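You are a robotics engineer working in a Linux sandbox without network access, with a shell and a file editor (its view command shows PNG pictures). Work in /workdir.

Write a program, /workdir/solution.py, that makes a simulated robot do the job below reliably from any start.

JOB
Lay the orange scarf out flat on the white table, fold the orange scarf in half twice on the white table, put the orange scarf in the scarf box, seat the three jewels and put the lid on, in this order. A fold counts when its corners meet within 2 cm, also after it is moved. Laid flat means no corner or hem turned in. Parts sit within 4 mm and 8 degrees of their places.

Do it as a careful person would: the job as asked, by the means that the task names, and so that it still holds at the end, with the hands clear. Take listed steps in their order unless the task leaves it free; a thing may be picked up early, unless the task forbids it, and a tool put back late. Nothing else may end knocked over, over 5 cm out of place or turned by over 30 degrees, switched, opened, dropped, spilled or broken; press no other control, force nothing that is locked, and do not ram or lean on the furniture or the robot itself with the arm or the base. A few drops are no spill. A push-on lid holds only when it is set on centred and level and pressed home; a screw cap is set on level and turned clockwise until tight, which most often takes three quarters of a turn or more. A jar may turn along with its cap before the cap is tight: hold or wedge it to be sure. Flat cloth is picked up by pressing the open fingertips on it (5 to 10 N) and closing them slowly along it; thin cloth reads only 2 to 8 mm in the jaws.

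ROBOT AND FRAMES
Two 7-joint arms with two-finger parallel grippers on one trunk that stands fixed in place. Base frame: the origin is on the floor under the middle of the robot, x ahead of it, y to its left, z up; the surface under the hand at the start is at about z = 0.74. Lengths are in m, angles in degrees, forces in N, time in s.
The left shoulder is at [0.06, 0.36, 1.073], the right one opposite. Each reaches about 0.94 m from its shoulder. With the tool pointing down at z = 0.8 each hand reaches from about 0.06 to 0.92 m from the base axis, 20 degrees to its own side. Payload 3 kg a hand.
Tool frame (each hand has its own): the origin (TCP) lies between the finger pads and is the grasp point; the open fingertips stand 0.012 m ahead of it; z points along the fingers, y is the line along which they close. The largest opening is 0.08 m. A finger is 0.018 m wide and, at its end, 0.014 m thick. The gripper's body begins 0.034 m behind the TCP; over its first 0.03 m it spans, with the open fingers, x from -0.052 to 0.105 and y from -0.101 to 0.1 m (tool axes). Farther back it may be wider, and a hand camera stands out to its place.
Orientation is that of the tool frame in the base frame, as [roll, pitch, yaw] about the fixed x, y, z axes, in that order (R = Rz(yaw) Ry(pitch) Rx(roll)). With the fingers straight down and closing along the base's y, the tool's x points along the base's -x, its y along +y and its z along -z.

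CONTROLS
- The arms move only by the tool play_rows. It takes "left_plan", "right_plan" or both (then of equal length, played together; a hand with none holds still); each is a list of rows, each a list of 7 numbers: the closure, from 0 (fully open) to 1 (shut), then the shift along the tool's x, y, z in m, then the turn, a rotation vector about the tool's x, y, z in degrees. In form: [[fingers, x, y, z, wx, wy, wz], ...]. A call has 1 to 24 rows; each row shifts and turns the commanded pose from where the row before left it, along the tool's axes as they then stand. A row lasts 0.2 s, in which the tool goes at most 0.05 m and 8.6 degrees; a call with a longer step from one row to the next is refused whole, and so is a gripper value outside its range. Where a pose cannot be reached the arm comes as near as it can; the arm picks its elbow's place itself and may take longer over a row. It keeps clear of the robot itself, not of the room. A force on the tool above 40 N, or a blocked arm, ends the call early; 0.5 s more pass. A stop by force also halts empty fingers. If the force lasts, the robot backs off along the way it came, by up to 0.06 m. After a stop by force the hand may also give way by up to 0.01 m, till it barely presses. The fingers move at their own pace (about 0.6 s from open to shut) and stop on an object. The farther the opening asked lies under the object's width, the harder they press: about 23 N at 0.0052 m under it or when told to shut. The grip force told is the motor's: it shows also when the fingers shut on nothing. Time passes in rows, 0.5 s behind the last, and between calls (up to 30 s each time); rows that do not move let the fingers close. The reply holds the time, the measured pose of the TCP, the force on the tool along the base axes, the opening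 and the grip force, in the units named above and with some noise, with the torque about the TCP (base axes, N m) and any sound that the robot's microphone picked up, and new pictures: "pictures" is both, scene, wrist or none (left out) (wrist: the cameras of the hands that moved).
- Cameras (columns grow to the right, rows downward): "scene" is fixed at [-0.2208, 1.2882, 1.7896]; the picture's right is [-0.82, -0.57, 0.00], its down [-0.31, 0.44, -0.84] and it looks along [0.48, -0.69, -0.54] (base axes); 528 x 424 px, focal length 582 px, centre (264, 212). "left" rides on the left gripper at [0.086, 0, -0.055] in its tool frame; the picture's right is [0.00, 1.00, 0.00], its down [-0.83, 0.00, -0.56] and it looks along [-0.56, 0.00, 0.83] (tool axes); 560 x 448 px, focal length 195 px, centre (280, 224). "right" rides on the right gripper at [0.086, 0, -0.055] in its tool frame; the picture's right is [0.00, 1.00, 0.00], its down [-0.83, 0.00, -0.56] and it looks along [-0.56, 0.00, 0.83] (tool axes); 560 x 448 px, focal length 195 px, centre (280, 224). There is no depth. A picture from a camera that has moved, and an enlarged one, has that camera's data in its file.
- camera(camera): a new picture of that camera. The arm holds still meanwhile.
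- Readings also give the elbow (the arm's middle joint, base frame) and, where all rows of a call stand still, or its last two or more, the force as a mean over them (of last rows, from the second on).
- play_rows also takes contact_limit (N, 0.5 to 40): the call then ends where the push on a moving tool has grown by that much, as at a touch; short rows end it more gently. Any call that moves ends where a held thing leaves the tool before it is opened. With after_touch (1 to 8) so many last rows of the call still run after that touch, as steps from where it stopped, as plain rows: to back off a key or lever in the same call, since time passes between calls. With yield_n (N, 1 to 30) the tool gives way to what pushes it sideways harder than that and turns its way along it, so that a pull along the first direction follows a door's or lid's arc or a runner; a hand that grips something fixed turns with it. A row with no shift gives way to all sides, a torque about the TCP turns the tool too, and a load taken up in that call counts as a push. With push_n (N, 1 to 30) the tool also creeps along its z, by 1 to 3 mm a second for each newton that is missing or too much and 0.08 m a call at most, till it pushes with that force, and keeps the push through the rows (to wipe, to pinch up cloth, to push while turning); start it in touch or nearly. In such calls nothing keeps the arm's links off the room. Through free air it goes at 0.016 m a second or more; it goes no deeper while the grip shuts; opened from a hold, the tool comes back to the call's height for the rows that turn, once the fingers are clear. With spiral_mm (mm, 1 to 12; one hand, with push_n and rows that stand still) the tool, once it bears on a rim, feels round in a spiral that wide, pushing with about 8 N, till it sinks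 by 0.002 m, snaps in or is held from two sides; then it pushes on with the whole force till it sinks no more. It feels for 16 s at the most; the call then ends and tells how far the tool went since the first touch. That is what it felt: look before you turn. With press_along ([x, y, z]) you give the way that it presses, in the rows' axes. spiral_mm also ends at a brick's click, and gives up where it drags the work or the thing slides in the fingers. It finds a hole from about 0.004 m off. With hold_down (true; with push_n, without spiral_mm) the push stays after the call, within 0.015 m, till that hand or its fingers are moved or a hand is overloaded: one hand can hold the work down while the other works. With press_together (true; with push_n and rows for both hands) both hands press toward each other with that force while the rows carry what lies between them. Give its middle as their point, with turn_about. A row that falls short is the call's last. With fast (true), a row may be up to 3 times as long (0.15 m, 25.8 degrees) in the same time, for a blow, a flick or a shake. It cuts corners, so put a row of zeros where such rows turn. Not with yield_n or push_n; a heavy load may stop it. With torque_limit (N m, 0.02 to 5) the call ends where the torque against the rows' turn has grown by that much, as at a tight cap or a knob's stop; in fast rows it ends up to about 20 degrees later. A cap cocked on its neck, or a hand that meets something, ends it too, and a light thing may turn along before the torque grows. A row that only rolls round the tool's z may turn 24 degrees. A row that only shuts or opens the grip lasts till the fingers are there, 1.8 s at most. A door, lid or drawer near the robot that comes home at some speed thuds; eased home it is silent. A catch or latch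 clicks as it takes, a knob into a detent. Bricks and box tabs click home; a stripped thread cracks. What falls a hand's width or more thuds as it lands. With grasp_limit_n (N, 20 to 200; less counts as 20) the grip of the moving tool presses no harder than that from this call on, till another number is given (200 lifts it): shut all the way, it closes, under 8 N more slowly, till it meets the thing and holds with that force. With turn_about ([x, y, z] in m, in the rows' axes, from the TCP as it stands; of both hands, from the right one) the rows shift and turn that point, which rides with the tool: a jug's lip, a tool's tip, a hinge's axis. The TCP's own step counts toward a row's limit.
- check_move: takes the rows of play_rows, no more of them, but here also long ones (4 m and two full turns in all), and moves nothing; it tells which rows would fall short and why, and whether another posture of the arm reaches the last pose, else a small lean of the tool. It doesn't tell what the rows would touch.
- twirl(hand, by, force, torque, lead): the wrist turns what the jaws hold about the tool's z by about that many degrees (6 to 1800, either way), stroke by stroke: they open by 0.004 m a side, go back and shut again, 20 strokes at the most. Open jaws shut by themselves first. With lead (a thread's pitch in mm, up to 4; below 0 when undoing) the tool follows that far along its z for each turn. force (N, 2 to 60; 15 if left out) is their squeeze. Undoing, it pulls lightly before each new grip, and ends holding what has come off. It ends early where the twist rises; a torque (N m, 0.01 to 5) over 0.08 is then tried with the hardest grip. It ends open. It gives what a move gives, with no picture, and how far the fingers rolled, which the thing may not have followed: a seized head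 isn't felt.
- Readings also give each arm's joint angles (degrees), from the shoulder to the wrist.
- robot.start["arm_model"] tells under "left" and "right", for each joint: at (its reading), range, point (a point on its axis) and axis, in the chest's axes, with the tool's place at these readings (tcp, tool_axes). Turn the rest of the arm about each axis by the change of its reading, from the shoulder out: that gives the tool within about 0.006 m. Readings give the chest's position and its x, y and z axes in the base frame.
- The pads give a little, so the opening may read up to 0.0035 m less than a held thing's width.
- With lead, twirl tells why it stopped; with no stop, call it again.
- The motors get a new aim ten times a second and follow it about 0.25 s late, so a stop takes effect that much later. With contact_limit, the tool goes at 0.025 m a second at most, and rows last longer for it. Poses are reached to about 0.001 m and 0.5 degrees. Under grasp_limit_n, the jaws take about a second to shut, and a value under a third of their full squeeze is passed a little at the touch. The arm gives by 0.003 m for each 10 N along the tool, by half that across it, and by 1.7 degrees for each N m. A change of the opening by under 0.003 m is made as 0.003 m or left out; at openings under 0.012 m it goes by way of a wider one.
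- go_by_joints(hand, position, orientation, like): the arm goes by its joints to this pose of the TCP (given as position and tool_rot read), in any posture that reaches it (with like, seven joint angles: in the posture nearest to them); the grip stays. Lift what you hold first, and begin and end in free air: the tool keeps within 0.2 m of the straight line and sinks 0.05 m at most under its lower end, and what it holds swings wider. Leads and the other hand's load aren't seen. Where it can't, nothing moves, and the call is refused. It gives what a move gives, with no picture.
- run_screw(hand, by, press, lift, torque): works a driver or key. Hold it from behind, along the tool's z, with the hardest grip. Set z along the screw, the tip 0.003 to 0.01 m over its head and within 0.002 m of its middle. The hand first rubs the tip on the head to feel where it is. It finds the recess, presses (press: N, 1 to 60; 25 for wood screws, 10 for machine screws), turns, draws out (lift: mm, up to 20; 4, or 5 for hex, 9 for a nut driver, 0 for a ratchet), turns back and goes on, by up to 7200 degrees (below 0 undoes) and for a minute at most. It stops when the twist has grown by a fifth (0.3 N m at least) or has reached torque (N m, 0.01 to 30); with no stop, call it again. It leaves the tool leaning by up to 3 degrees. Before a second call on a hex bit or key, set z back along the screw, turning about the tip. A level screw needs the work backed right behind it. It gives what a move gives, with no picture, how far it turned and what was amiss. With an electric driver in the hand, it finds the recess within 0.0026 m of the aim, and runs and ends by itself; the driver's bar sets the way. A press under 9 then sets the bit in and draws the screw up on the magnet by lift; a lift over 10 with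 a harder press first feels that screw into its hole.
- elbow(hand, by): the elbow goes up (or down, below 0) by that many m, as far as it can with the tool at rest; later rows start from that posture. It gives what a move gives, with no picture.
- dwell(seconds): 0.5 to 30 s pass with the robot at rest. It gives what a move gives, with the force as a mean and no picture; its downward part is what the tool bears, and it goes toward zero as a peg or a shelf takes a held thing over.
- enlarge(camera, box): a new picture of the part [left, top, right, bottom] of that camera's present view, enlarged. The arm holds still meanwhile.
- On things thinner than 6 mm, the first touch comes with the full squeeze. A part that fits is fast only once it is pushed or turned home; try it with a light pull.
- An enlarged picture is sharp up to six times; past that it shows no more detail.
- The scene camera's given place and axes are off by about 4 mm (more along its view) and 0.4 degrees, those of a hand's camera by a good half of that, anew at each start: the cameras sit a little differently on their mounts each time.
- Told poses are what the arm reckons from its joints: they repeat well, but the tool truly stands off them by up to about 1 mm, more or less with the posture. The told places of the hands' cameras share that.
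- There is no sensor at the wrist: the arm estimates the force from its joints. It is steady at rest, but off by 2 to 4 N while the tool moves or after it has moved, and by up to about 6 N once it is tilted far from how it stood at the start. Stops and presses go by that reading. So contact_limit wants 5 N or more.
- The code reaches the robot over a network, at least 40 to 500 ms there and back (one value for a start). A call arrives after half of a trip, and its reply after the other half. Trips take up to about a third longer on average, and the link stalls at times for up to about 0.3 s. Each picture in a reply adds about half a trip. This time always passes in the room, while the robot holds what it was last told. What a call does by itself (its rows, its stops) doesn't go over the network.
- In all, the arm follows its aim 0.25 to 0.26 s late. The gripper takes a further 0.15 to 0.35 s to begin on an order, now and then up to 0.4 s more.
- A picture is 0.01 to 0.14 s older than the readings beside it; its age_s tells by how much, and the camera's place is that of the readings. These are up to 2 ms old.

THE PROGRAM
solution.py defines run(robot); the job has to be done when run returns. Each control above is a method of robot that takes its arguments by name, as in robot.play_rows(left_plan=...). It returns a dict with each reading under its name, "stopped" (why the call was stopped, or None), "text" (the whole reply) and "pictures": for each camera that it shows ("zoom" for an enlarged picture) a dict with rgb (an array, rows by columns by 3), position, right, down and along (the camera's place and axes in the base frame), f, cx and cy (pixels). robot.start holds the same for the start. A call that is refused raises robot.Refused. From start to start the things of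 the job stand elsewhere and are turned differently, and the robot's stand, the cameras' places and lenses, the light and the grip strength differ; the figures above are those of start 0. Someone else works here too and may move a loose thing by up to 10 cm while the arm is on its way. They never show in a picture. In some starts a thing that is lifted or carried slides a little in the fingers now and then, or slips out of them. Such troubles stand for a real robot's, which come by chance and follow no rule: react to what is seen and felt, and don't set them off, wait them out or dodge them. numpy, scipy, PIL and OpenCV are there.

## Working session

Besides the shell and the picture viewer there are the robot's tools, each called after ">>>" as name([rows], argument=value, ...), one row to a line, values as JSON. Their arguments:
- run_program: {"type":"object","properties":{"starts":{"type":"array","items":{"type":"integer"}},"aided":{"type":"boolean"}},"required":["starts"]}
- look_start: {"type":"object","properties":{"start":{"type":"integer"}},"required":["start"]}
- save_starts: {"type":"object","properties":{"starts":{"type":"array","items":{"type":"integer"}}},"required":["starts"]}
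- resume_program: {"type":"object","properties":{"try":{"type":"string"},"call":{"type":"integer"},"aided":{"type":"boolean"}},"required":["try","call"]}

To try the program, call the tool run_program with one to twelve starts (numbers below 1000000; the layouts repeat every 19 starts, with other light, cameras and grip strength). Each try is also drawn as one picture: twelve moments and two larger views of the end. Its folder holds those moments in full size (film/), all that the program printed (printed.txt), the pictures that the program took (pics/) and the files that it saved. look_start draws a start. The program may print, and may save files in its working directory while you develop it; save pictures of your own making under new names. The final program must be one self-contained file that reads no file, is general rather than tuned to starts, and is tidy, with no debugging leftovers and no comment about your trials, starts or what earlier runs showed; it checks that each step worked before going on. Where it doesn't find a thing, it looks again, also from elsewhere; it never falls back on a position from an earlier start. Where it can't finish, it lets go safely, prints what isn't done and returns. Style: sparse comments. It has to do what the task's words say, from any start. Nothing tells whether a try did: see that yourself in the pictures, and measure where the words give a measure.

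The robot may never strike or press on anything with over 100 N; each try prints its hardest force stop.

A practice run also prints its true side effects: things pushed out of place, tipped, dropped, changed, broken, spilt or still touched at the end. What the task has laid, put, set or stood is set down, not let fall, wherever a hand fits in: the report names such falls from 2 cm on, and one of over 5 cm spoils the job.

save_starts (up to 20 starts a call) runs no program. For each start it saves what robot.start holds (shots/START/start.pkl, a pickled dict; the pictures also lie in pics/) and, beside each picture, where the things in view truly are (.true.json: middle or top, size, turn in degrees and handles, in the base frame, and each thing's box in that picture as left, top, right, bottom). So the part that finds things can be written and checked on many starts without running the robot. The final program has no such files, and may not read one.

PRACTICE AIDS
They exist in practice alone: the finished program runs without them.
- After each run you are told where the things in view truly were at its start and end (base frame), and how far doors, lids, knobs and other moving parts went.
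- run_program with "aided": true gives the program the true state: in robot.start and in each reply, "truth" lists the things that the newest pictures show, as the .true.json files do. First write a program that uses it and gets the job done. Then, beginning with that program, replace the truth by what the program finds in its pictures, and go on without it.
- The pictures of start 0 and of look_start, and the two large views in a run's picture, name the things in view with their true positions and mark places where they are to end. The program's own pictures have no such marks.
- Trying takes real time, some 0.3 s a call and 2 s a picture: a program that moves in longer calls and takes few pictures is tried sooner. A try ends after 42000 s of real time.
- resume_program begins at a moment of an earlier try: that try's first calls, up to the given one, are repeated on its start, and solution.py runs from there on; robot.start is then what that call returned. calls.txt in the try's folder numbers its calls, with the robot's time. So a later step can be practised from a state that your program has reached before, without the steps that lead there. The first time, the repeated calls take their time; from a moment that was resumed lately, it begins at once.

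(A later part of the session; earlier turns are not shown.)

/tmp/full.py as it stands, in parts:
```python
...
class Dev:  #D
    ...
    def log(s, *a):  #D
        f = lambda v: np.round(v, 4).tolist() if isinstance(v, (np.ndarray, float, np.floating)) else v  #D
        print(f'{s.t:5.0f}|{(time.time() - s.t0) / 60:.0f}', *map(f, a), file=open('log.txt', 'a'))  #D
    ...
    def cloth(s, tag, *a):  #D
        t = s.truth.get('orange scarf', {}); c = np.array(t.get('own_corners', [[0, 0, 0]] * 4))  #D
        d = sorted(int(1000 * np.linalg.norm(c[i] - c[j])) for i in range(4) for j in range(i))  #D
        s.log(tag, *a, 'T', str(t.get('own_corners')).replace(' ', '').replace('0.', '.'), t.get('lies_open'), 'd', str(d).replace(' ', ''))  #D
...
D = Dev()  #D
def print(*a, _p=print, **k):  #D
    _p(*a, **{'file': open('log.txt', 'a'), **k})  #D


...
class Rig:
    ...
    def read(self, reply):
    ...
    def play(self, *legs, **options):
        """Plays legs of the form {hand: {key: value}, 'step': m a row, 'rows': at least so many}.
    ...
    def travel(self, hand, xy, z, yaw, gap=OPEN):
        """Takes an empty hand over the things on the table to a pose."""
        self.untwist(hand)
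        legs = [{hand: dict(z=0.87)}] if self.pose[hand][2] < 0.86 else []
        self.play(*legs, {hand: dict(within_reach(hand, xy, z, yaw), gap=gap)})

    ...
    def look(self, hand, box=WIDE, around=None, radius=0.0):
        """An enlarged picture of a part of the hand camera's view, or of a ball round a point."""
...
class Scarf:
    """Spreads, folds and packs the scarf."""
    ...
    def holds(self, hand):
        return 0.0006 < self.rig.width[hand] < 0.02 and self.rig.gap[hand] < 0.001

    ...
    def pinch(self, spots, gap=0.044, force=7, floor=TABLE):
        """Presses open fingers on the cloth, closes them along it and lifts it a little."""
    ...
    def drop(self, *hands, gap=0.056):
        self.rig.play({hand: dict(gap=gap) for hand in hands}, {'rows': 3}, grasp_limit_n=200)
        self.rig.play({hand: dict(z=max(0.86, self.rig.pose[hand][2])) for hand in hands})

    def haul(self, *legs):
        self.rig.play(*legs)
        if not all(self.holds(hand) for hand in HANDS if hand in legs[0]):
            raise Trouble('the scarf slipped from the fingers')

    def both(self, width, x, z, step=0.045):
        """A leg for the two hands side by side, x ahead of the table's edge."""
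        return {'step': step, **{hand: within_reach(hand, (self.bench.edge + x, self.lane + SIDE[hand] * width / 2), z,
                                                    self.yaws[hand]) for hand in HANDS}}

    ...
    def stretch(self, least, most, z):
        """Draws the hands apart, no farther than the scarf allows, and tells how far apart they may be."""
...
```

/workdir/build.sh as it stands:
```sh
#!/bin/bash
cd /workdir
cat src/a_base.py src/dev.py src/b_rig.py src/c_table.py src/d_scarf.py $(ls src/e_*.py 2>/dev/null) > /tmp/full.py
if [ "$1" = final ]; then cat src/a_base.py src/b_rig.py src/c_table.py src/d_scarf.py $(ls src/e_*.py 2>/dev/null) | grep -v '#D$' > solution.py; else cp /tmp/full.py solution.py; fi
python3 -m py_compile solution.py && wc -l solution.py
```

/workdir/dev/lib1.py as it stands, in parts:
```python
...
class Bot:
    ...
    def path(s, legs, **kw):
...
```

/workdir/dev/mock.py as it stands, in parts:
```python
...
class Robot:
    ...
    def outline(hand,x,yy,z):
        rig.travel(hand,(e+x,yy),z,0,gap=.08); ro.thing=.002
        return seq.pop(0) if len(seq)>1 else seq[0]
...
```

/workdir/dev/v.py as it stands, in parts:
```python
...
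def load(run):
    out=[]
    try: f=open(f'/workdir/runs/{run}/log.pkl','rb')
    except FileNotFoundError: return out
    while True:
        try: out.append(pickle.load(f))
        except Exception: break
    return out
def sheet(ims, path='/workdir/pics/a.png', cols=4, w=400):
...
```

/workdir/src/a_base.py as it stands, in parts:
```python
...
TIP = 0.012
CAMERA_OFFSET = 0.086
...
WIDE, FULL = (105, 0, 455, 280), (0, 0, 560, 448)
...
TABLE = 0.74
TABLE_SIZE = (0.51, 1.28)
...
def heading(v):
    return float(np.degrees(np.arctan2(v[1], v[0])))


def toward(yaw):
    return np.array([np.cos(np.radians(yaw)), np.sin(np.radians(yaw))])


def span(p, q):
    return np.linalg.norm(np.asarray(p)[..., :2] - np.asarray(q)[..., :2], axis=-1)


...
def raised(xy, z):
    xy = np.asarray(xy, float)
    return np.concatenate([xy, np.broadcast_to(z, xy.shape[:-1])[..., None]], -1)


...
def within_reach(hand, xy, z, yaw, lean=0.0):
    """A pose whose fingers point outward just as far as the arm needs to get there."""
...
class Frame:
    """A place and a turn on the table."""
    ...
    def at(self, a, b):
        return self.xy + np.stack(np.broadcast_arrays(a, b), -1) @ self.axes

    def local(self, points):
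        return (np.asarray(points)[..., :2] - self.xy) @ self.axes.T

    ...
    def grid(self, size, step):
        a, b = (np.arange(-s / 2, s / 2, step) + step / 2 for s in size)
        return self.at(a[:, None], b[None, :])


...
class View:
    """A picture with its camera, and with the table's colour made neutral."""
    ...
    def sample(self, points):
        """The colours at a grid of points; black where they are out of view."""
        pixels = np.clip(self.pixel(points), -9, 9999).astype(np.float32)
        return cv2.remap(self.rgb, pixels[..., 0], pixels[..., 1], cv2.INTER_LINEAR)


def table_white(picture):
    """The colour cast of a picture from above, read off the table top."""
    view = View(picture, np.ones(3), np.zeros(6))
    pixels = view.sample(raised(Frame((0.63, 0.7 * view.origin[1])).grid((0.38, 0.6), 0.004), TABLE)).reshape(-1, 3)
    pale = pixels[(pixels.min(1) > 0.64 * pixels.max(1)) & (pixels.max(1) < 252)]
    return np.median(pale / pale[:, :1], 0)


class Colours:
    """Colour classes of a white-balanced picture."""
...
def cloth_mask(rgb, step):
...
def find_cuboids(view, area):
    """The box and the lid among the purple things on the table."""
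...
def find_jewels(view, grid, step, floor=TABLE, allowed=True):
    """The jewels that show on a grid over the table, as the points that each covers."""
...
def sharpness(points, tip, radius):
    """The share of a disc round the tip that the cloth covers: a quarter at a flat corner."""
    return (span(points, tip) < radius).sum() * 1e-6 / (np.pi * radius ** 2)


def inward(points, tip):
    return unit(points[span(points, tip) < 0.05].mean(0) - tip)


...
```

View /workdir/pics/a.png

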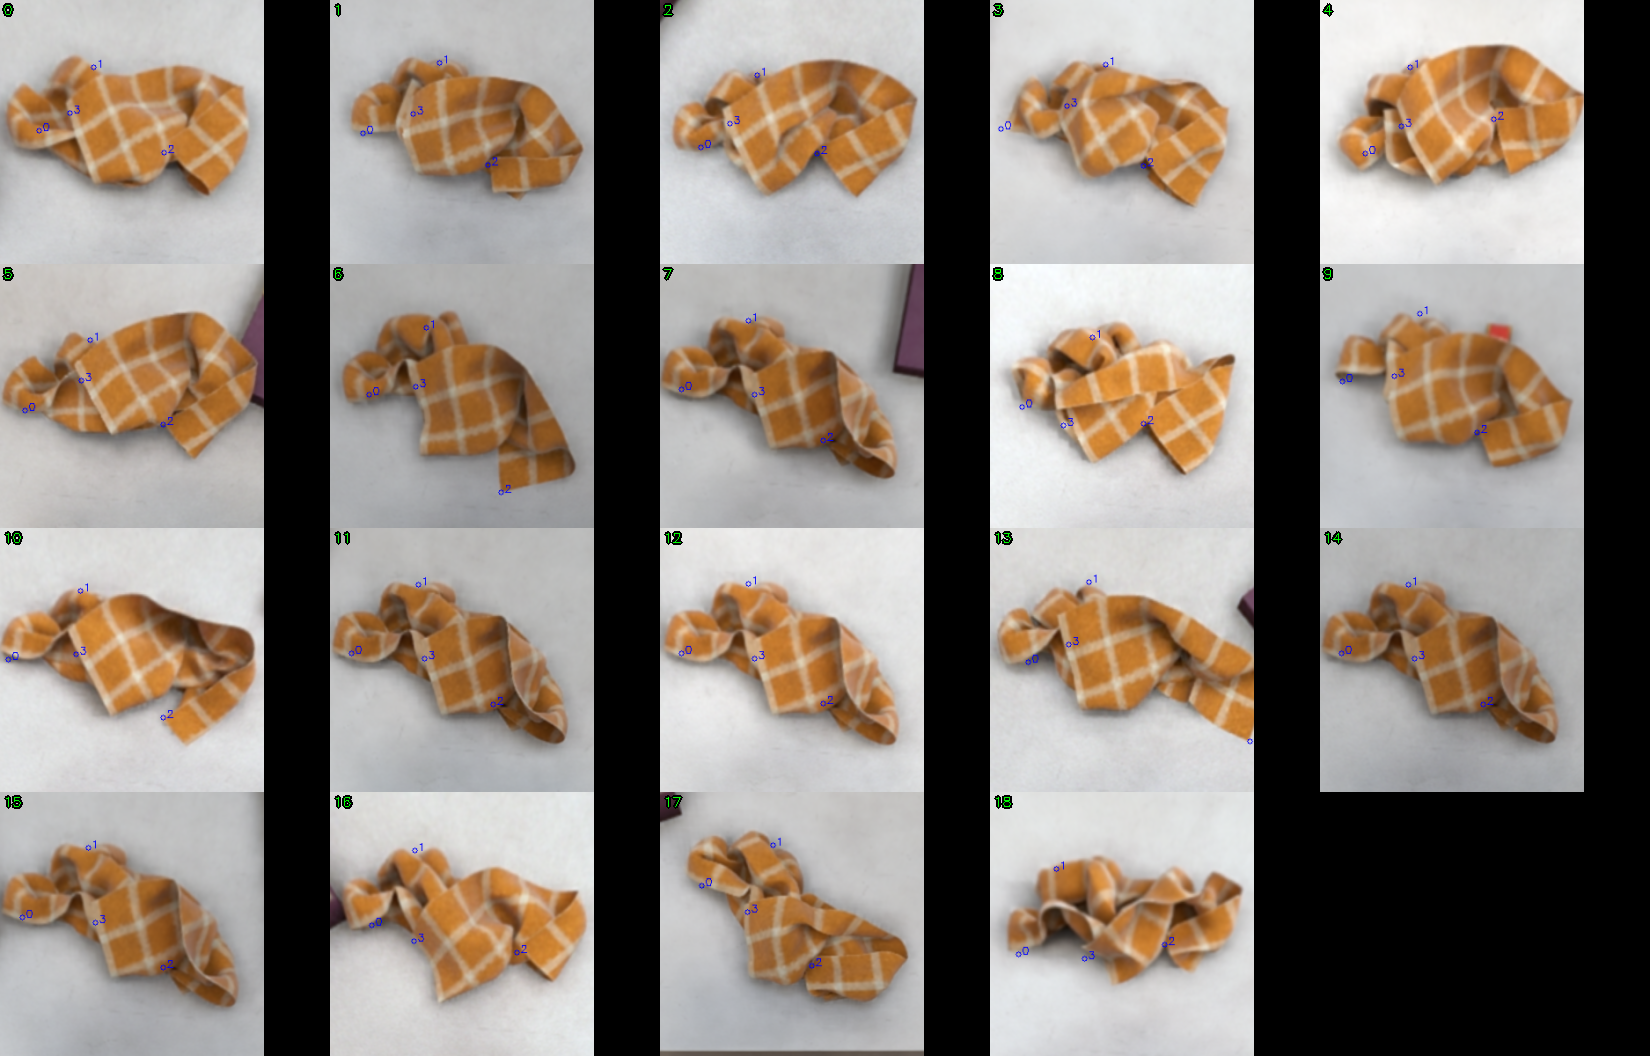

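```bash
cd /workdir; cat > dev/ap4.py <<'E'
import sys,re,glob
sys.path[:0]=['/workdir/dev']; from v import load,sheet
exec(open('/workdir/src/a_base.py').read())
ims=[]
for k,t in ((75,201),(75,315),(74,301),(78,205),(70,182),(79,386)):
    P=load(f'034_start{k}'); i=max(j for j,q in enumerate(P) if q['t']<=t+.6); p=P[i]; q=P[i+1]
    tr=p['truth']['orange scarf']; c=np.array(tr['own_corners']); a=c[c[:,0].argmax()]
    v=View(p['pic'],p['white'],p['mount']); f=Frame(a[:2]-(.04,0)); im=np.ascontiguousarray(v.sample(raised(f.grid((.2,.2),.0005),.743))[::-1,::-1])
    px=lambda xy:tuple(int(u) for u in ((.1-f.local(xy))*2000)[::-1])
    for cc in c: cv2.circle(im,px(cc),3,(0,0,255),1)
    for cc in q['truth']['orange scarf']['own_corners']: cv2.circle(im,px(cc),2,(0,255,0),-1)
    h=Frame(q['pose']['left'],q['pose']['left'][3])
    for s in (-1,1): cv2.polylines(im,[np.array([px(h.at(aa,s*bb)) for aa,bb in ((-.009,.022),(.009,.022),(.009,.036),(-.009,.036))])],True,(0,0,0))
    ims+=[(im,f'{k} {t}'),(q['pic']['rgb'],'pinched')]
sheet(ims,cols=4,w=400)
E
python3 dev/ap4.py
```

```text
(no output)
```

View /workdir/pics/a.png

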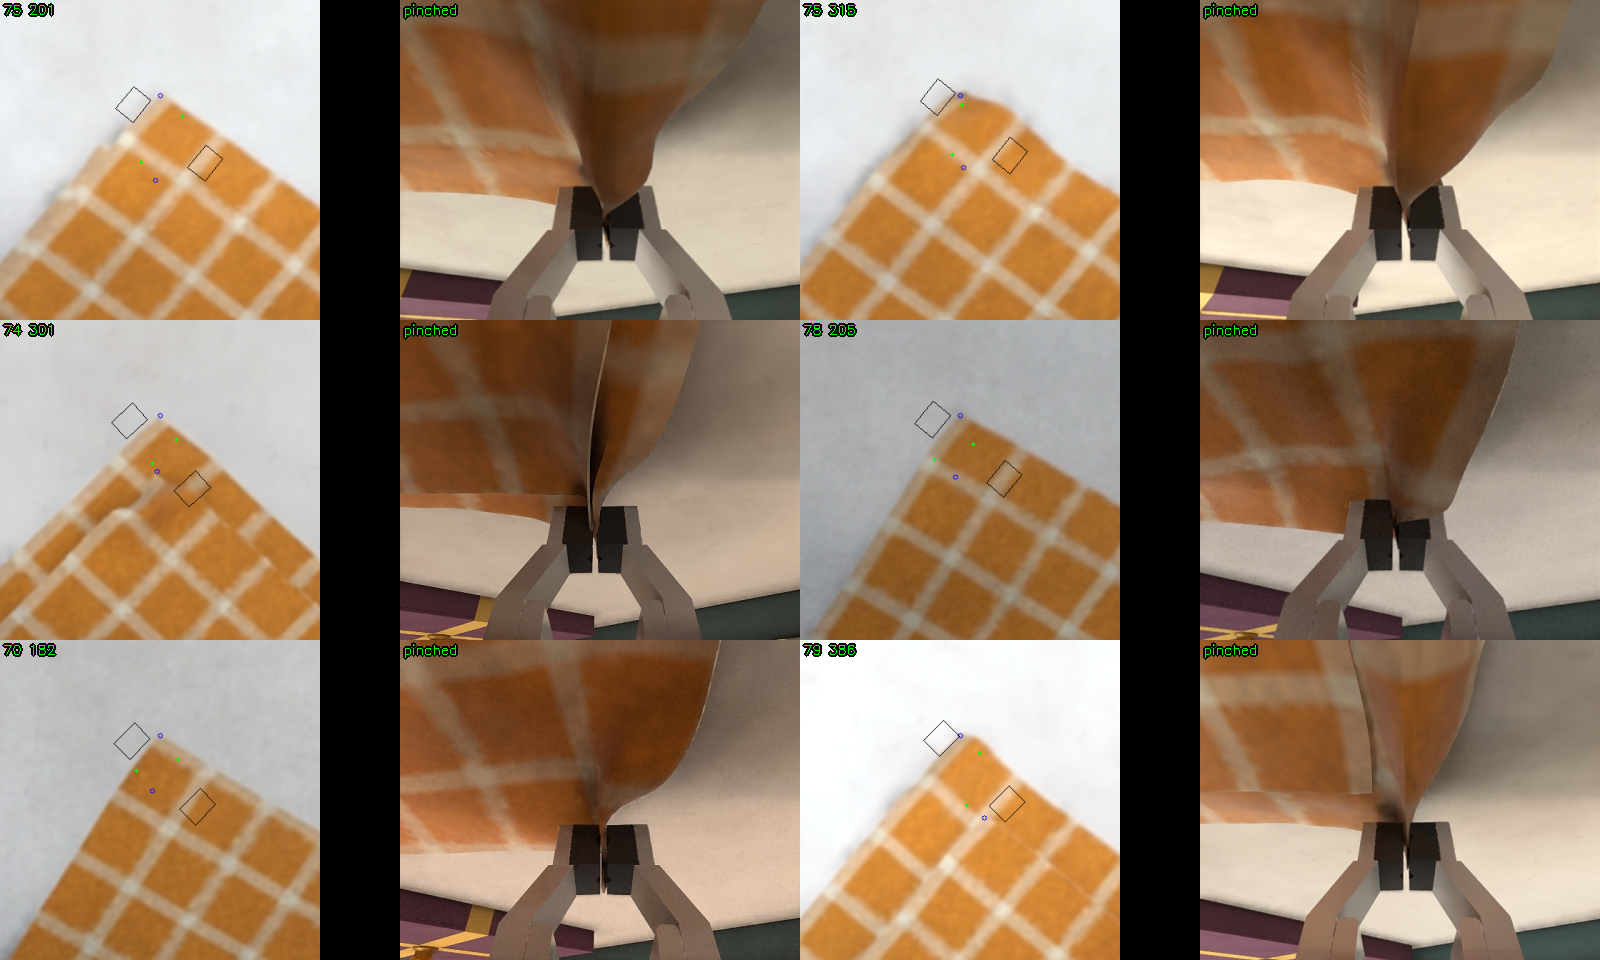

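```bash
cd /workdir; cat > dev/cub.py <<'E'
import sys,re,glob
sys.path[:0]=['/workdir/dev']; from v import load,sheet
exec(open('/workdir/src/a_base.py').read())
P=load(sys.argv[1]); ims=[]
T=Frame(eval(sys.argv[2]))
for p in P[:3]:
    w=p['white'] if p['white'] is not None else table_white(p['pic'])
    v=View(p['pic'],w,p['mount']); print(p['hand'],w.round(3),{k:(f.xy.round(3),round(f.yaw)) for k,f in find_cuboids(v,T).items()})
    ims+=[(v.rgb,'')]
    ims+=[(np.dstack([Colours(v.rgb).purple*255]*3),'')]
sheet(ims,cols=4,w=400)
E
python3 dev/cub.py 039_start87 .685,.04
```

```text
left [1.    0.939 0.871] {'box': (array([0.729, 0.309]), 69)}
right [1.    0.696 0.882] {}
left [1.    0.939 0.871] {'box': (array([0.729, 0.308]), 69)}
```

View /workdir/pics/a.png

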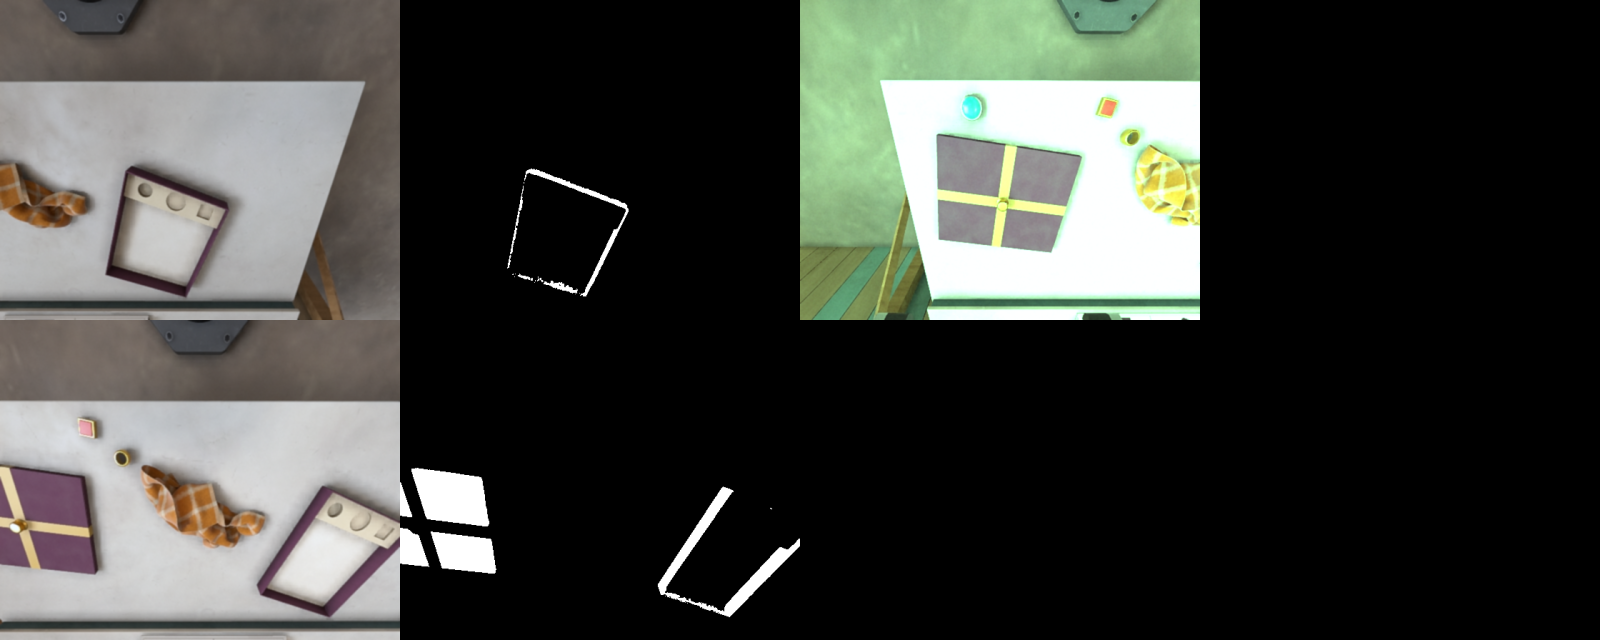

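```bash
cd /workdir; ls shots | wc -l; cat > dev/wh.py <<'E'
import sys,re,glob,pickle
sys.path[:0]=['/workdir/dev']; from v import sheet
exec(open('/workdir/src/a_base.py').read())
def white2(picture):
    view = View(picture, np.ones(3), np.zeros(6))
    pixels = view.sample(raised(Frame((0.63, 0.7 * view.origin[1])).grid((0.38, 0.6), 0.002), TABLE)).reshape(-1, 3)
    pale = pixels[(pixels.min(1) > 0.64 * pixels.max(1)) & (pixels.max(1) < 252) & (pixels[:,1] > 0.7*np.median(pixels[:,1]))]
    return np.median(pale / pale[:, :1], 0), len(pale), (pixels.max(1)>251).mean(), np.median(pixels,0)
rows=[];seen=set()
for d in sorted(glob.glob('/workdir/runs/0*_start*'))[::-1]:
    k=int(d.split('start')[-1])
    if k in seen: continue
    try:
        f=open(d+'/log.pkl','rb'); P=[pickle.load(f),pickle.load(f)]
    except Exception: continue
    if P[0]['tag']!='survey' and P[0]['tag']!='<listcomp>': continue
    seen.add(k)
    for p in P:
        w,n,sat,med=white2(p['pic']); rows.append((sat,k,p['hand'],table_white(p['pic']).round(2),w.round(2),n,med.round(),p['pic']['rgb']))
rows.sort(key=lambda r:-r[0]); print(len(rows))
for r in rows[:14]: print(round(r[0],2),*r[1:7])
W=np.array([r[4] for r in rows]); print(W.min(0),W.max(0),np.median(W,0), min(r[6][1] for r in rows))
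sheet([(r[7],f'{r[1]} {r[2]}') for r in rows[:8]],cols=4,w=400)
E
python3 dev/wh.py
```

```text
19
158
0.75 45 left [1.   0.91 0.81] [1.   0.92 0.83] 6050 [254. 254. 243.]
0.66 3 left [1.   0.87 0.78] [1.   0.87 0.79] 9291 [253. 237. 213.]
0.58 23 left [1.   0.88 0.77] [1.   0.88 0.77] 16371 [254. 226. 197.]
0.55 73 right [1.   0.86 0.76] [1.   0.86 0.76] 7781 [253. 218. 193.]
0.52 87 right [1.   0.7  0.88] [1.   0.99 0.96] 7667 [252. 248. 237.]
0.15 65 left [1.   0.91 0.8 ] [1.   0.91 0.8 ] 37002 [230. 208. 182.]
0.15 85 left [1.   0.94 0.87] [1.   0.95 0.87] 36411 [235. 222. 203.]
0.12 67 left [1.   0.94 0.88] [1.   0.94 0.88] 42136 [241. 227. 213.]
0.12 44 left [1.   0.87 0.74] [1.   0.88 0.75] 35601 [228. 199. 169.]
0.12 88 left [1.   0.91 0.79] [1.   0.91 0.79] 42248 [238. 217. 188.]
0.12 11 left [1.   0.96 0.86] [1.   0.96 0.86] 41013 [240. 230. 206.]
0.1 80 left [1.   0.93 0.86] [1.   0.93 0.87] 42523 [236. 220. 203.]
0.1 62 left [1.   0.92 0.82] [1.   0.92 0.82] 45779 [230. 212. 189.]
0.09 67 right [1.   0.93 0.88] [1.   0.93 0.88] 30947 [232. 207. 193.]
[1.   0.85 0.73] [1.   1.   0.96] [1.   0.91 0.83] 131.0
```

View /workdir/pics/a.png

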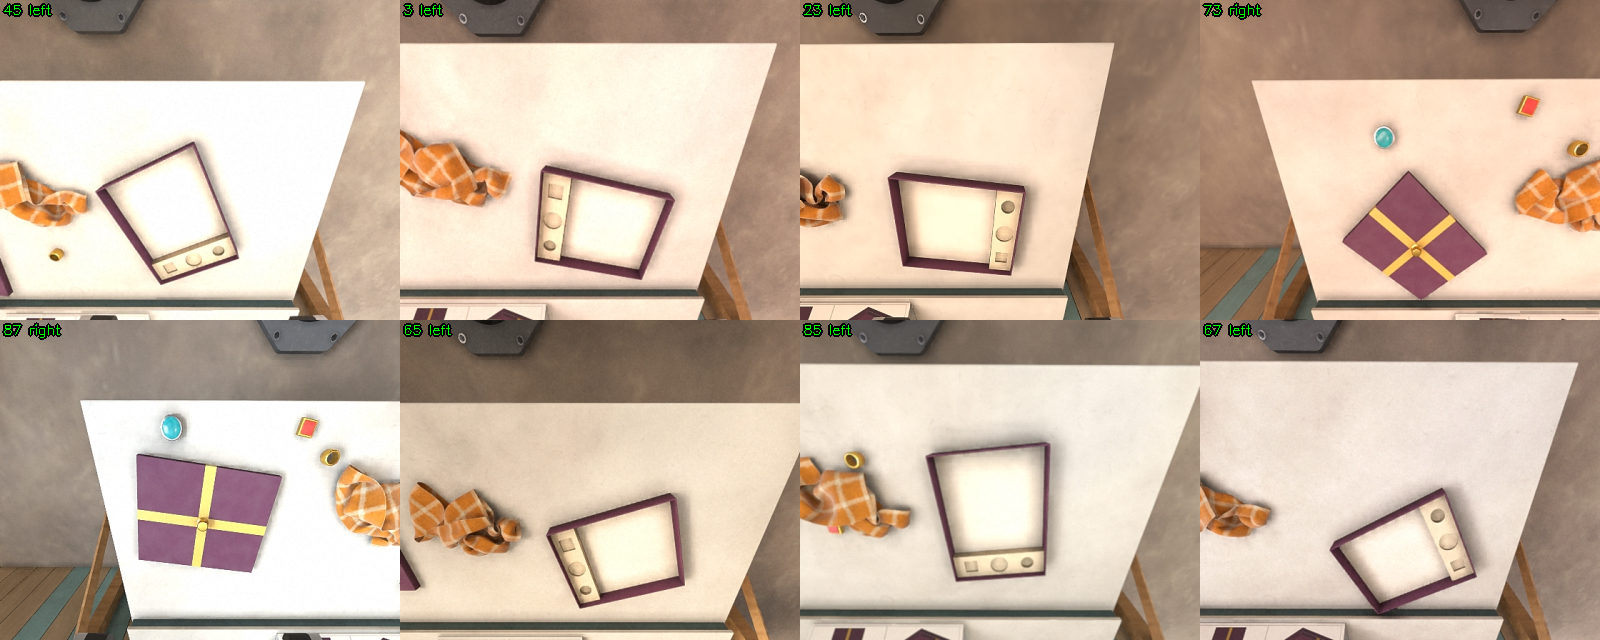

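```bash
cd /workdir; python3 - <<'E'
p='src/a_base.py'; s=open(p).read()
s=s.replace("""grid((0.38, 0.6), 0.004), TABLE)).reshape(-1, 3)
    pale = pixels[(pixels.min(1) > 0.64 * pixels.max(1)) & (pixels.max(1) < 252)]
""","""grid((0.38, 0.6), 0.002), TABLE)).reshape(-1, 3)
    bright = pixels[pixels[:, 1] > 0.66 * np.percentile(pixels[:, 1], 70)]
    pale = bright[(bright.min(1) > 0.64 * bright.max(1)) & (bright.max(1) < 252)]
""")
open(p,'w').write(s)
E
cat > dev/cub.py <<'E'
import sys,re,glob
sys.path[:0]=['/workdir/dev']; from v import load,sheet
exec(open('/workdir/src/a_base.py').read())
P=load(sys.argv[1]); ims=[]
T=Frame(eval(sys.argv[2]))
for p in P[:3]:
    w=table_white(p['pic']); g=T.grid(TABLE_SIZE,.0015)
    v=View(p['pic'],w,p['mount']); print(p['hand'],w.round(3),{k:(f.xy.round(3),round(f.yaw)) for k,f in find_cuboids(v,T).items()}, {k:x.mean(0).round(3) for k,x in find_jewels(v,g,.0015).items()}, cloth_mask(v.sample(raised(g,.745)),.0015).sum()*.0015**2)
E
python3 dev/cub.py 039_start87 .685,.04
cat > exp/e_pinch.py <<'E'


VAR = [('hem', 0.016, 0.016, 0.044, 12), ('across', 0.018, 0, 0.024, 0), ('across', 0.014, 0, 0.018, 0), ('diag', 0.008, 0, 0.024, 0),
       ('hem', 0.008, 0.007, 0.024, 12), ('hem', 0.016, -0.002, 0.044, 0), ('diag', 0.004, 0, 0.034, 0), ('across', 0.022, 0, 0.032, -12)]


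def take_apex(self):
    rig = self.rig
    for n in range(99):
        kind, inset, side, gap, lean = v = VAR[(n + D.start) % len(VAR)]
        points = self.outline('left', 0.17, self.lane + 0.1, 1.1) if n == 0 else None
        if n == 0: apex = points[np.argmax(points[:, 0])]
        rig.travel('left', apex + (CAMERA_OFFSET - 0.1, 0), 0.9, 0, gap)
        grid = Frame(apex).grid((0.16, 0.16), 0.001)
        points = grid[cloth_mask(rig.look('left', around=raised(apex, TABLE), radius=0.08).sample(raised(grid, TABLE + 0.002)), 0.001)]
        apex = points[points[:, 0] > points[:, 0].max() - 0.002].mean(0)
        out = heading(-inward(points, apex))
        D.cloth('apex', n, v, apex, out, sharpness(points, apex, 0.05))
        if kind == 'hem': xy, yaw = Frame(apex, out + 45).at(-inset, side), out - 45
        else: xy, yaw = Frame(apex, out).at(-inset, 0), out if kind == 'across' else out - 90
        ok = self.pinch({'left': within_reach('left', xy, TABLE + TIP, yaw, lean)}, gap)
        back = xy - 0.06 * toward(out)
        if ok:
            rig.play({'left': dict(xy=back, z=0.88)}, {'rows': 2})
            rig.look('left', FULL)
        D.cloth('lifted', ok, self.holds('left'), rig.width['left'])
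        if ok: rig.play({'left': dict(xy=xy + 0.005 * toward(out), z=0.762), 'step': 0.03})
        self.drop('left', gap=0.03)


def lay_triangle(self):
    self.yaws = {'left': 0, 'right': 0}
    apart = min(0.42, 1.1 * span(self.rig.pose['left'], self.rig.pose['right']))
    width = self.stretch(apart, 0.46, 1.1)
    self.haul(self.both(width, 0.38, 1.08), self.both(width, 0.3, 0.99, 0.03), self.both(width, 0.06, 0.78, 0.03))
    self.drop('left', gap=0.04)
    D.cap = min(D.cap, (time.time() - D.t0) / 60 + 30)


Scarf.take_apex, Scarf.lay_triangle, D.cap = take_apex, lay_triangle, 62
E
cp exp/e_pinch.py src/; ./build.sh; cd /tmp/w; timeout 300 python3 /workdir/dev/mock.py 0 2>&1 | tail -5
```

```text
left [1.    0.94  0.874] {'box': (array([0.729, 0.309]), 69)} {} 0.01964025
right [1.    0.987 0.959] {'lid': (array([ 0.634, -0.394]), -8)} {'round brooch': array([ 0.459, -0.451]), 'square brooch': array([ 0.46 , -0.205]), 'ring': array([ 0.506, -0.152])} 0.01939725
left [1.    0.939 0.87 ] {'box': (array([0.729, 0.308]), 69)} {'square brooch': array([ 0.588, -0.239]), 'ring': array([ 0.64 , -0.399])} 0.02635425
1497 solution.py
0 TROUBLE the scarf slipped from the fingers ['<module>', 'fold_and_pack', 'lay_flat', 'open_out', 'stretch', 'haul'] {'pinchl': np.float64(8.209), 'take_apexl': np.float64(8.213), 'dropl': np.float64(8.213), 'travell': np.float64(8.128), 'stretchl': np.float64(8.167)}
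```

>>> run_program(starts=[87,93,94,96,97,100,101,103,106,108,109,110], aided=true)

```text
start 87: the program ran to its end; ended at 311 s after 149 calls; force stops 0; side effects: gift scarf is still touched; picture: runs/040_start87/film.png
truly, at the start (base frame, m): orange scarf middle [0.616, 0.0, 0.763], its own corners [[0.624, 0.125, 0.741], [0.702, 0.049, 0.741], [0.566, -0.035, 0.75], [0.618, 0.042, 0.793]], 20% lying open; white table top [0.685, 0.04, 0.74], turned 0.0 degrees; scarf box inside top [0.755, 0.299, 0.744], turned 159.0 degrees; scarf box middle [0.729, 0.309, 0.763], turned 69.0 degrees; scarf box lid middle [0.637, -0.392, 0.761], turned 172.0 degrees; scarf ring middle [0.507, -0.147, 0.752], turned -154.0 degrees; round brooch middle [0.461, -0.45, 0.749], turned -79.0 degrees; square brooch middle [0.46, -0.202, 0.749], turned 79.0 degrees
truly, at the end (base frame, m): orange scarf middle [0.558, -0.062, 0.745], its own corners [[0.473, -0.265, 0.752], [0.71, -0.125, 0.748], [0.549, 0.178, 0.741], [0.689, -0.02, 0.744]], 52% lying open; white table top [0.685, 0.04, 0.74], turned 0.0 degrees; scarf box inside top [0.755, 0.299, 0.744], turned 159.0 degrees; scarf box middle [0.729, 0.309, 0.763], turned 69.0 degrees; scarf box lid middle [0.661, -0.426, 0.761], turned -90.0 degrees; scarf ring middle [0.496, 0.409, 0.752], turned -163.0 degrees; round brooch middle [0.461, -0.45, 0.749], turned -79.0 degrees; leaflet middle [1.057, 0.04, 0.923], turned -90.0 degrees

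start 93: the program ran to its end; ended at 324 s after 164 calls; force stops 0; side effects: gift scarf is still touched; picture: runs/040_start93/film.png
truly, at the start (base frame, m): orange scarf middle [0.565, -0.026, 0.759], its own corners [[0.608, 0.077, 0.741], [0.654, -0.004, 0.741], [0.517, -0.048, 0.771], [0.578, 0.024, 0.774]], 20% lying open; white table top [0.685, -0.06, 0.74], turned 0.0 degrees; scarf box inside top [0.743, 0.292, 0.744], turned -71.0 degrees; scarf box middle [0.752, 0.266, 0.763], turned -161.0 degrees; scarf box lid middle [0.754, -0.402, 0.761], turned 89.0 degrees; scarf ring middle [0.487, -0.216, 0.752], turned 30.0 degrees; round brooch middle [0.511, -0.282, 0.749], turned -122.0 degrees; square brooch middle [0.496, -0.482, 0.749], turned 162.0 degrees
truly, at the end (base frame, m): orange scarf middle [0.52, -0.121, 0.749], its own corners [[0.502, 0.084, 0.741], [0.551, -0.199, 0.745], [0.474, -0.322, 0.753], [0.669, -0.099, 0.74]], 43% lying open; white table top [0.685, -0.06, 0.74], turned 0.0 degrees; scarf box inside top [0.743, 0.292, 0.744], turned -71.0 degrees; scarf box middle [0.752, 0.266, 0.763], turned -161.0 degrees; scarf box lid middle [0.751, -0.455, 0.761], turned 90.0 degrees; scarf ring middle [0.511, 0.28, 0.752], turned 30.0 degrees; round brooch middle [0.501, 0.372, 0.749], turned -123.0 degrees; square brooch middle [0.496, -0.482, 0.749], turned 162.0 degrees; leaflet middle [1.057, -0.06, 0.923], turned -90.0 degrees

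start 94: the program ran to its end; ended at 397 s after 208 calls; force stops 0; side effects: gift scarf is still touched; picture: runs/040_start94/film.png
truly, at the start (base frame, m): orange scarf middle [0.611, -0.062, 0.764], its own corners [[0.577, 0.056, 0.741], [0.673, 0.013, 0.741], [0.588, -0.11, 0.766], [0.572, -0.019, 0.774]], 18% lying open; scarf box inside top [0.576, 0.335, 0.744], turned -112.0 degrees; scarf box middle [0.566, 0.309, 0.763], turned 158.0 degrees; scarf box lid middle [0.647, -0.459, 0.761], turned -71.0 degrees; scarf ring middle [0.466, -0.08, 0.752], turned 25.0 degrees; round brooch middle [0.532, -0.261, 0.749], turned 111.0 degrees; square brooch middle [0.449, -0.241, 0.749], turned -67.0 degrees
truly, at the end (base frame, m): orange scarf middle [0.497, -0.09, 0.744], its own corners [[0.404, 0.109, 0.773], [0.581, -0.089, 0.74], [0.431, -0.288, 0.764], [0.673, -0.087, 0.741]], 51% lying open; white table top [0.635, -0.01, 0.74], turned 0.0 degrees; scarf box inside top [0.576, 0.335, 0.744], turned -112.0 degrees; scarf box middle [0.566, 0.309, 0.763], turned 158.0 degrees; scarf box lid middle [0.647, -0.459, 0.761], turned -71.0 degrees; scarf ring middle [0.449, 0.498, 0.752], turned 24.0 degrees; round brooch middle [0.51, 0.56, 0.749], turned 110.0 degrees; square brooch middle [0.598, 0.528, 0.749], turned -68.0 degrees; leaflet middle [1.001, -0.023, 0.923], turned -90.0 degrees

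start 96: the program ran to its end; ended at 332 s after 151 calls; force stops 0; side effects: gift scarf is still touched; picture: runs/040_start96/film.png
truly, at the start (base frame, m): orange scarf middle [0.543, 0.06, 0.764], its own corners [[0.542, 0.173, 0.741], [0.622, 0.086, 0.741], [0.506, 0.031, 0.765], [0.564, 0.115, 0.782]], 19% lying open; white table top [0.635, 0.09, 0.74], turned 0.0 degrees; scarf box inside top [0.688, 0.38, 0.744], turned -8.0 degrees; scarf box middle [0.716, 0.376, 0.763], turned -98.0 degrees; scarf box lid middle [0.68, -0.291, 0.761], turned -72.0 degrees; scarf ring middle [0.416, 0.143, 0.752], turned 15.0 degrees; round brooch middle [0.462, -0.359, 0.749], turned -123.0 degrees; square brooch middle [0.429, 0.007, 0.749], turned 51.0 degrees
truly, at the end (base frame, m): orange scarf middle [0.474, 0.005, 0.747], its own corners [[0.505, 0.222, 0.741], [0.646, 0.021, 0.751], [0.425, -0.178, 0.753], [0.458, -0.031, 0.745]], 48% lying open; white table top [0.635, 0.09, 0.74], turned 0.0 degrees; scarf box inside top [0.688, 0.38, 0.744], turned -8.0 degrees; scarf box middle [0.716, 0.376, 0.763], turned -98.0 degrees; scarf box lid middle [0.688, -0.333, 0.761], turned -89.0 degrees; scarf ring middle [0.447, 0.39, 0.752], turned 20.0 degrees; round brooch middle [0.462, -0.359, 0.749], turned -123.0 degrees; square brooch middle [0.448, 0.479, 0.749], turned 51.0 degrees; leaflet middle [1.006, 0.103, 0.923], turned -91.0 degrees

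start 97: the program ran to its end; ended at 308 s after 134 calls; force stops 0; side effects: gift scarf is still touched; picture: runs/040_start97/film.png
truly, at the start (base frame, m): orange scarf middle [0.553, 0.088, 0.762], its own corners [[0.536, 0.191, 0.741], [0.618, 0.127, 0.741], [0.529, 0.06, 0.761], [0.563, 0.158, 0.783]], 20% lying open; white table top [0.635, 0.09, 0.74], turned 0.0 degrees; scarf box inside top [0.71, 0.357, 0.744], turned 139.0 degrees; scarf box middle [0.689, 0.376, 0.763], turned 49.0 degrees; scarf box lid middle [0.732, -0.268, 0.761], turned 92.0 degrees; scarf ring middle [0.54, -0.116, 0.752], turned -127.0 degrees; round brooch middle [0.49, -0.31, 0.749], turned -172.0 degrees; square brooch middle [0.463, -0.427, 0.749], turned 36.0 degrees
truly, at the end (base frame, m): orange scarf middle [0.502, -0.027, 0.747], its own corners [[0.473, 0.167, 0.741], [0.672, 0.006, 0.751], [0.416, -0.216, 0.758], [0.596, -0.023, 0.741]], 45% lying open; white table top [0.635, 0.09, 0.74], turned 0.0 degrees; scarf box inside top [0.71, 0.357, 0.744], turned 139.0 degrees; scarf box middle [0.689, 0.376, 0.763], turned 49.0 degrees; scarf box lid middle [0.726, -0.343, 0.761], turned 92.0 degrees; scarf ring middle [0.446, 0.475, 0.752], turned -127.0 degrees; round brooch middle [0.49, -0.31, 0.749], turned -172.0 degrees; square brooch middle [0.463, -0.427, 0.749], turned 36.0 degrees; leaflet middle [1.007, 0.09, 0.923], turned -90.0 degrees

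start 100: the program ran to its end; ended at 291 s after 134 calls; force stops 0; side effects: gift scarf is still touched; picture: runs/040_start100/film.png
truly, at the start (base frame, m): orange scarf middle [0.629, -0.106, 0.763], its own corners [[0.613, 0.015, 0.741], [0.693, -0.059, 0.746], [0.597, -0.141, 0.752], [0.646, -0.048, 0.783]], 21% lying open; white table top [0.685, -0.01, 0.74], turned 0.0 degrees; scarf box inside top [0.725, 0.383, 0.744], turned -68.0 degrees; scarf box middle [0.736, 0.357, 0.763], turned -158.0 degrees; scarf box lid middle [0.683, -0.386, 0.761], turned -25.0 degrees; scarf ring middle [0.479, -0.114, 0.752], turned 82.0 degrees; round brooch middle [0.454, -0.557, 0.749], turned -5.0 degrees; square brooch middle [0.468, -0.266, 0.749], turned 56.0 degrees
truly, at the end (base frame, m): orange scarf middle [0.552, -0.051, 0.746], its own corners [[0.577, 0.159, 0.741], [0.72, -0.039, 0.742], [0.48, -0.237, 0.764], [0.676, -0.062, 0.742]], 43% lying open; white table top [0.685, -0.01, 0.74], turned 0.0 degrees; scarf box inside top [0.725, 0.383, 0.744], turned -68.0 degrees; scarf box middle [0.736, 0.357, 0.763], turned -158.0 degrees; scarf box lid middle [0.678, -0.4, 0.761], turned 90.0 degrees; scarf ring middle [0.499, 0.455, 0.752], turned 82.0 degrees; round brooch middle [0.454, -0.557, 0.749], turned -5.0 degrees; square brooch middle [0.497, 0.544, 0.749], turned 55.0 degrees; leaflet middle [1.049, -0.044, 0.923], turned -90.0 degrees

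start 101: the program ran to its end; ended at 334 s after 150 calls; force stops 0; side effects: gift scarf is still touched; picture: runs/040_start101/film.png
truly, at the start (base frame, m): orange scarf middle [0.591, 0.027, 0.761], its own corners [[0.593, 0.132, 0.742], [0.668, 0.067, 0.741], [0.482, -0.017, 0.741], [0.601, 0.079, 0.789]], 21% lying open; white table top [0.635, 0.04, 0.74], turned 0.0 degrees; scarf box inside top [0.626, 0.367, 0.744], turned 91.0 degrees; scarf box middle [0.626, 0.395, 0.763], turned 1.0 degrees; scarf box lid middle [0.66, -0.38, 0.761], turned -145.0 degrees; scarf ring middle [0.507, 0.072, 0.752], turned -174.0 degrees; round brooch middle [0.579, -0.145, 0.749], turned 126.0 degrees; square brooch middle [0.471, -0.164, 0.749], turned -178.0 degrees
truly, at the end (base frame, m): orange scarf middle [0.513, 0.008, 0.746], its own corners [[0.523, 0.172, 0.743], [0.646, 0.01, 0.74], [0.428, -0.21, 0.767], [0.642, 0.045, 0.741]], 46% lying open; white table top [0.635, 0.04, 0.74], turned 0.0 degrees; scarf box inside top [0.626, 0.367, 0.744], turned 91.0 degrees; scarf box middle [0.626, 0.395, 0.763], turned 1.0 degrees; scarf box lid middle [0.66, -0.38, 0.761], turned -145.0 degrees; scarf ring middle [0.483, 0.267, 0.752], turned -176.0 degrees; round brooch middle [0.448, 0.547, 0.749], turned 126.0 degrees; square brooch middle [0.509, 0.622, 0.749], turned 180.0 degrees; leaflet middle [1.007, 0.04, 0.923], turned -90.0 degrees

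start 103: the program ran to its end; ended at 280 s after 147 calls; force stops 0; side effects: gift scarf is still touched; picture: runs/040_start103/film.png
truly, at the start (base frame, m): orange scarf middle [0.64, 0.104, 0.762], its own corners [[0.628, 0.217, 0.741], [0.707, 0.137, 0.741], [0.609, 0.08, 0.776], [0.607, 0.17, 0.79]], 21% lying open; white table top [0.685, 0.14, 0.74], turned 0.0 degrees; scarf box inside top [0.708, 0.476, 0.744], turned -74.0 degrees; scarf box middle [0.716, 0.449, 0.763], turned -164.0 degrees; scarf box lid middle [0.675, -0.205, 0.761], turned -90.0 degrees; scarf ring middle [0.482, -0.028, 0.752], turned -168.0 degrees; round brooch middle [0.582, -0.357, 0.749], turned -178.0 degrees; square brooch middle [0.463, -0.232, 0.749], turned -35.0 degrees
truly, at the end (base frame, m): orange scarf middle [0.538, 0.073, 0.746], its own corners [[0.483, -0.104, 0.755], [0.701, 0.005, 0.761], [0.537, 0.307, 0.741], [0.625, 0.154, 0.745]], 54% lying open; white table top [0.685, 0.14, 0.74], turned 0.0 degrees; scarf box inside top [0.708, 0.476, 0.744], turned -74.0 degrees; scarf box middle [0.716, 0.449, 0.763], turned -164.0 degrees; scarf box lid middle [0.766, -0.272, 0.761], turned -90.0 degrees; scarf ring middle [0.495, 0.554, 0.752], turned -168.0 degrees; round brooch middle [0.582, -0.357, 0.749], turned -178.0 degrees; square brooch middle [0.463, -0.232, 0.749], turned -35.0 degrees; leaflet middle [1.057, 0.14, 0.923], turned -90.0 degrees

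start 106: the program ran to its end; ended at 314 s after 163 calls; force stops 0; side effects: gift scarf is still touched; picture: runs/040_start106/film.png
truly, at the start (base frame, m): orange scarf middle [0.616, 0.0, 0.763], its own corners [[0.624, 0.125, 0.741], [0.702, 0.049, 0.741], [0.566, -0.035, 0.75], [0.618, 0.042, 0.793]], 20% lying open; white table top [0.685, 0.04, 0.74], turned 0.0 degrees; scarf box inside top [0.755, 0.299, 0.744], turned 159.0 degrees; scarf box middle [0.729, 0.309, 0.763], turned 69.0 degrees; scarf box lid middle [0.637, -0.392, 0.761], turned 172.0 degrees; scarf ring middle [0.507, -0.147, 0.752], turned -154.0 degrees; round brooch middle [0.461, -0.45, 0.749], turned -79.0 degrees; square brooch middle [0.46, -0.202, 0.749], turned 79.0 degrees
truly, at the end (base frame, m): orange scarf middle [0.56, -0.064, 0.749], its own corners [[0.495, -0.256, 0.754], [0.541, -0.085, 0.742], [0.463, 0.136, 0.753], [0.709, -0.066, 0.769]], 46% lying open; white table top [0.685, 0.04, 0.74], turned 0.0 degrees; scarf box inside top [0.755, 0.299, 0.744], turned 159.0 degrees; scarf box middle [0.729, 0.309, 0.763], turned 69.0 degrees; scarf box lid middle [0.632, -0.447, 0.761], turned 180.0 degrees; scarf ring middle [0.497, 0.407, 0.752], turned -162.0 degrees; round brooch middle [0.461, -0.45, 0.749], turned -79.0 degrees; leaflet middle [1.057, 0.04, 0.923], turned -90.0 degrees

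start 108: the program ran to its end; ended at 383 s after 214 calls; force stops 0; side effects: gift scarf on the floor; picture: runs/040_start108/film.png
truly, at the start (base frame, m): orange scarf middle [0.664, -0.002, 0.761], its own corners [[0.662, 0.105, 0.741], [0.753, 0.035, 0.741], [0.572, -0.147, 0.741], [0.681, 0.059, 0.8]], 21% lying open; white table top [0.685, 0.04, 0.74], turned 0.0 degrees; scarf box inside top [0.714, 0.354, 0.744], turned 110.0 degrees; scarf box middle [0.704, 0.38, 0.763], turned 20.0 degrees; scarf box lid middle [0.723, -0.319, 0.761], turned -142.0 degrees; scarf ring middle [0.47, -0.285, 0.752], turned 46.0 degrees; round brooch middle [0.471, 0.092, 0.749], turned 144.0 degrees; square brooch middle [0.495, -0.361, 0.749], turned -63.0 degrees
truly, at the end (base frame, m): orange scarf middle [0.381, -0.129, 0.018], its own corners [[0.277, -0.203, 0.001], [0.271, -0.069, 0.001], [0.518, -0.03, 0.009], [0.356, -0.209, 0.004]], 22% lying open; white table top [0.685, 0.04, 0.74], turned 0.0 degrees; scarf box inside top [0.714, 0.354, 0.744], turned 110.0 degrees; scarf box middle [0.704, 0.38, 0.763], turned 20.0 degrees; scarf box lid middle [0.723, -0.378, 0.761], turned -90.0 degrees; scarf ring middle [0.47, -0.285, 0.752], turned 46.0 degrees; round brooch middle [0.498, 0.522, 0.749], turned 144.0 degrees; square brooch middle [0.495, -0.361, 0.749], turned -63.0 degrees

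start 109: the program ran to its end; ended at 245 s after 117 calls; force stops 1, the hardest at 40 N; side effects: gift scarf is still touched; picture: runs/040_start109/film.png
truly, at the start (base frame, m): orange scarf middle [0.616, 0.0, 0.763], its own corners [[0.624, 0.125, 0.741], [0.702, 0.049, 0.741], [0.566, -0.035, 0.75], [0.618, 0.042, 0.793]], 20% lying open; white table top [0.685, 0.04, 0.74], turned 0.0 degrees; scarf box inside top [0.653, 0.327, 0.744], turned 78.0 degrees; scarf box middle [0.658, 0.355, 0.763], turned -12.0 degrees; scarf box lid middle [0.684, -0.401, 0.761], turned 107.0 degrees; scarf ring middle [0.5, -0.076, 0.752], turned -1.0 degrees; round brooch middle [0.466, -0.394, 0.749], turned 135.0 degrees; square brooch middle [0.558, -0.163, 0.749], turned 65.0 degrees
truly, at the end (base frame, m): orange scarf middle [0.563, -0.023, 0.747], its own corners [[0.473, -0.208, 0.779], [0.708, -0.066, 0.741], [0.63, 0.137, 0.745], [0.543, -0.015, 0.742]], 41% lying open; white table top [0.685, 0.04, 0.74], turned 0.0 degrees; scarf box inside top [0.653, 0.327, 0.744], turned 78.0 degrees; scarf box middle [0.658, 0.355, 0.763], turned -12.0 degrees; scarf box lid middle [0.684, -0.401, 0.761], turned 107.0 degrees; scarf ring middle [0.496, 0.454, 0.752], turned -8.0 degrees; round brooch middle [0.466, -0.394, 0.749], turned 135.0 degrees; square brooch middle [0.496, 0.543, 0.749], turned -115.0 degrees; leaflet middle [1.051, -0.023, 0.923], turned -92.0 degrees

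start 110: the program ran to its end; ended at 303 s after 123 calls; force stops 0; side effects: gift scarf is still touched; picture: runs/040_start110/film.png
truly, at the start (base frame, m): orange scarf middle [0.566, 0.05, 0.763], its own corners [[0.574, 0.175, 0.741], [0.652, 0.099, 0.741], [0.516, 0.015, 0.75], [0.568, 0.092, 0.793]], 20% lying open; white table top [0.635, 0.09, 0.74], turned 0.0 degrees; scarf box inside top [0.652, 0.372, 0.744], turned -157.0 degrees; scarf box middle [0.626, 0.361, 0.763], turned 113.0 degrees; scarf box lid middle [0.661, -0.229, 0.761], turned 97.0 degrees; scarf ring middle [0.412, -0.158, 0.752], turned -131.0 degrees; round brooch middle [0.507, -0.418, 0.749], turned -106.0 degrees; square brooch middle [0.44, -0.063, 0.749], turned -128.0 degrees
truly, at the end (base frame, m): orange scarf middle [0.499, -0.006, 0.748], its own corners [[0.443, -0.201, 0.753], [0.647, -0.045, 0.766], [0.524, 0.168, 0.743], [0.606, 0.028, 0.748]], 44% lying open; white table top [0.635, 0.09, 0.74], turned 0.0 degrees; scarf box inside top [0.652, 0.372, 0.744], turned -157.0 degrees; scarf box middle [0.626, 0.361, 0.763], turned 113.0 degrees; scarf box lid middle [0.687, -0.364, 0.761], turned 97.0 degrees; scarf ring middle [0.447, 0.581, 0.752], turned -131.0 degrees; round brooch middle [0.507, -0.418, 0.749], turned -106.0 degrees; square brooch middle [0.448, 0.491, 0.749], turned 52.0 degrees; leaflet middle [1.007, 0.09, 0.923], turned -90.0 degrees
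```

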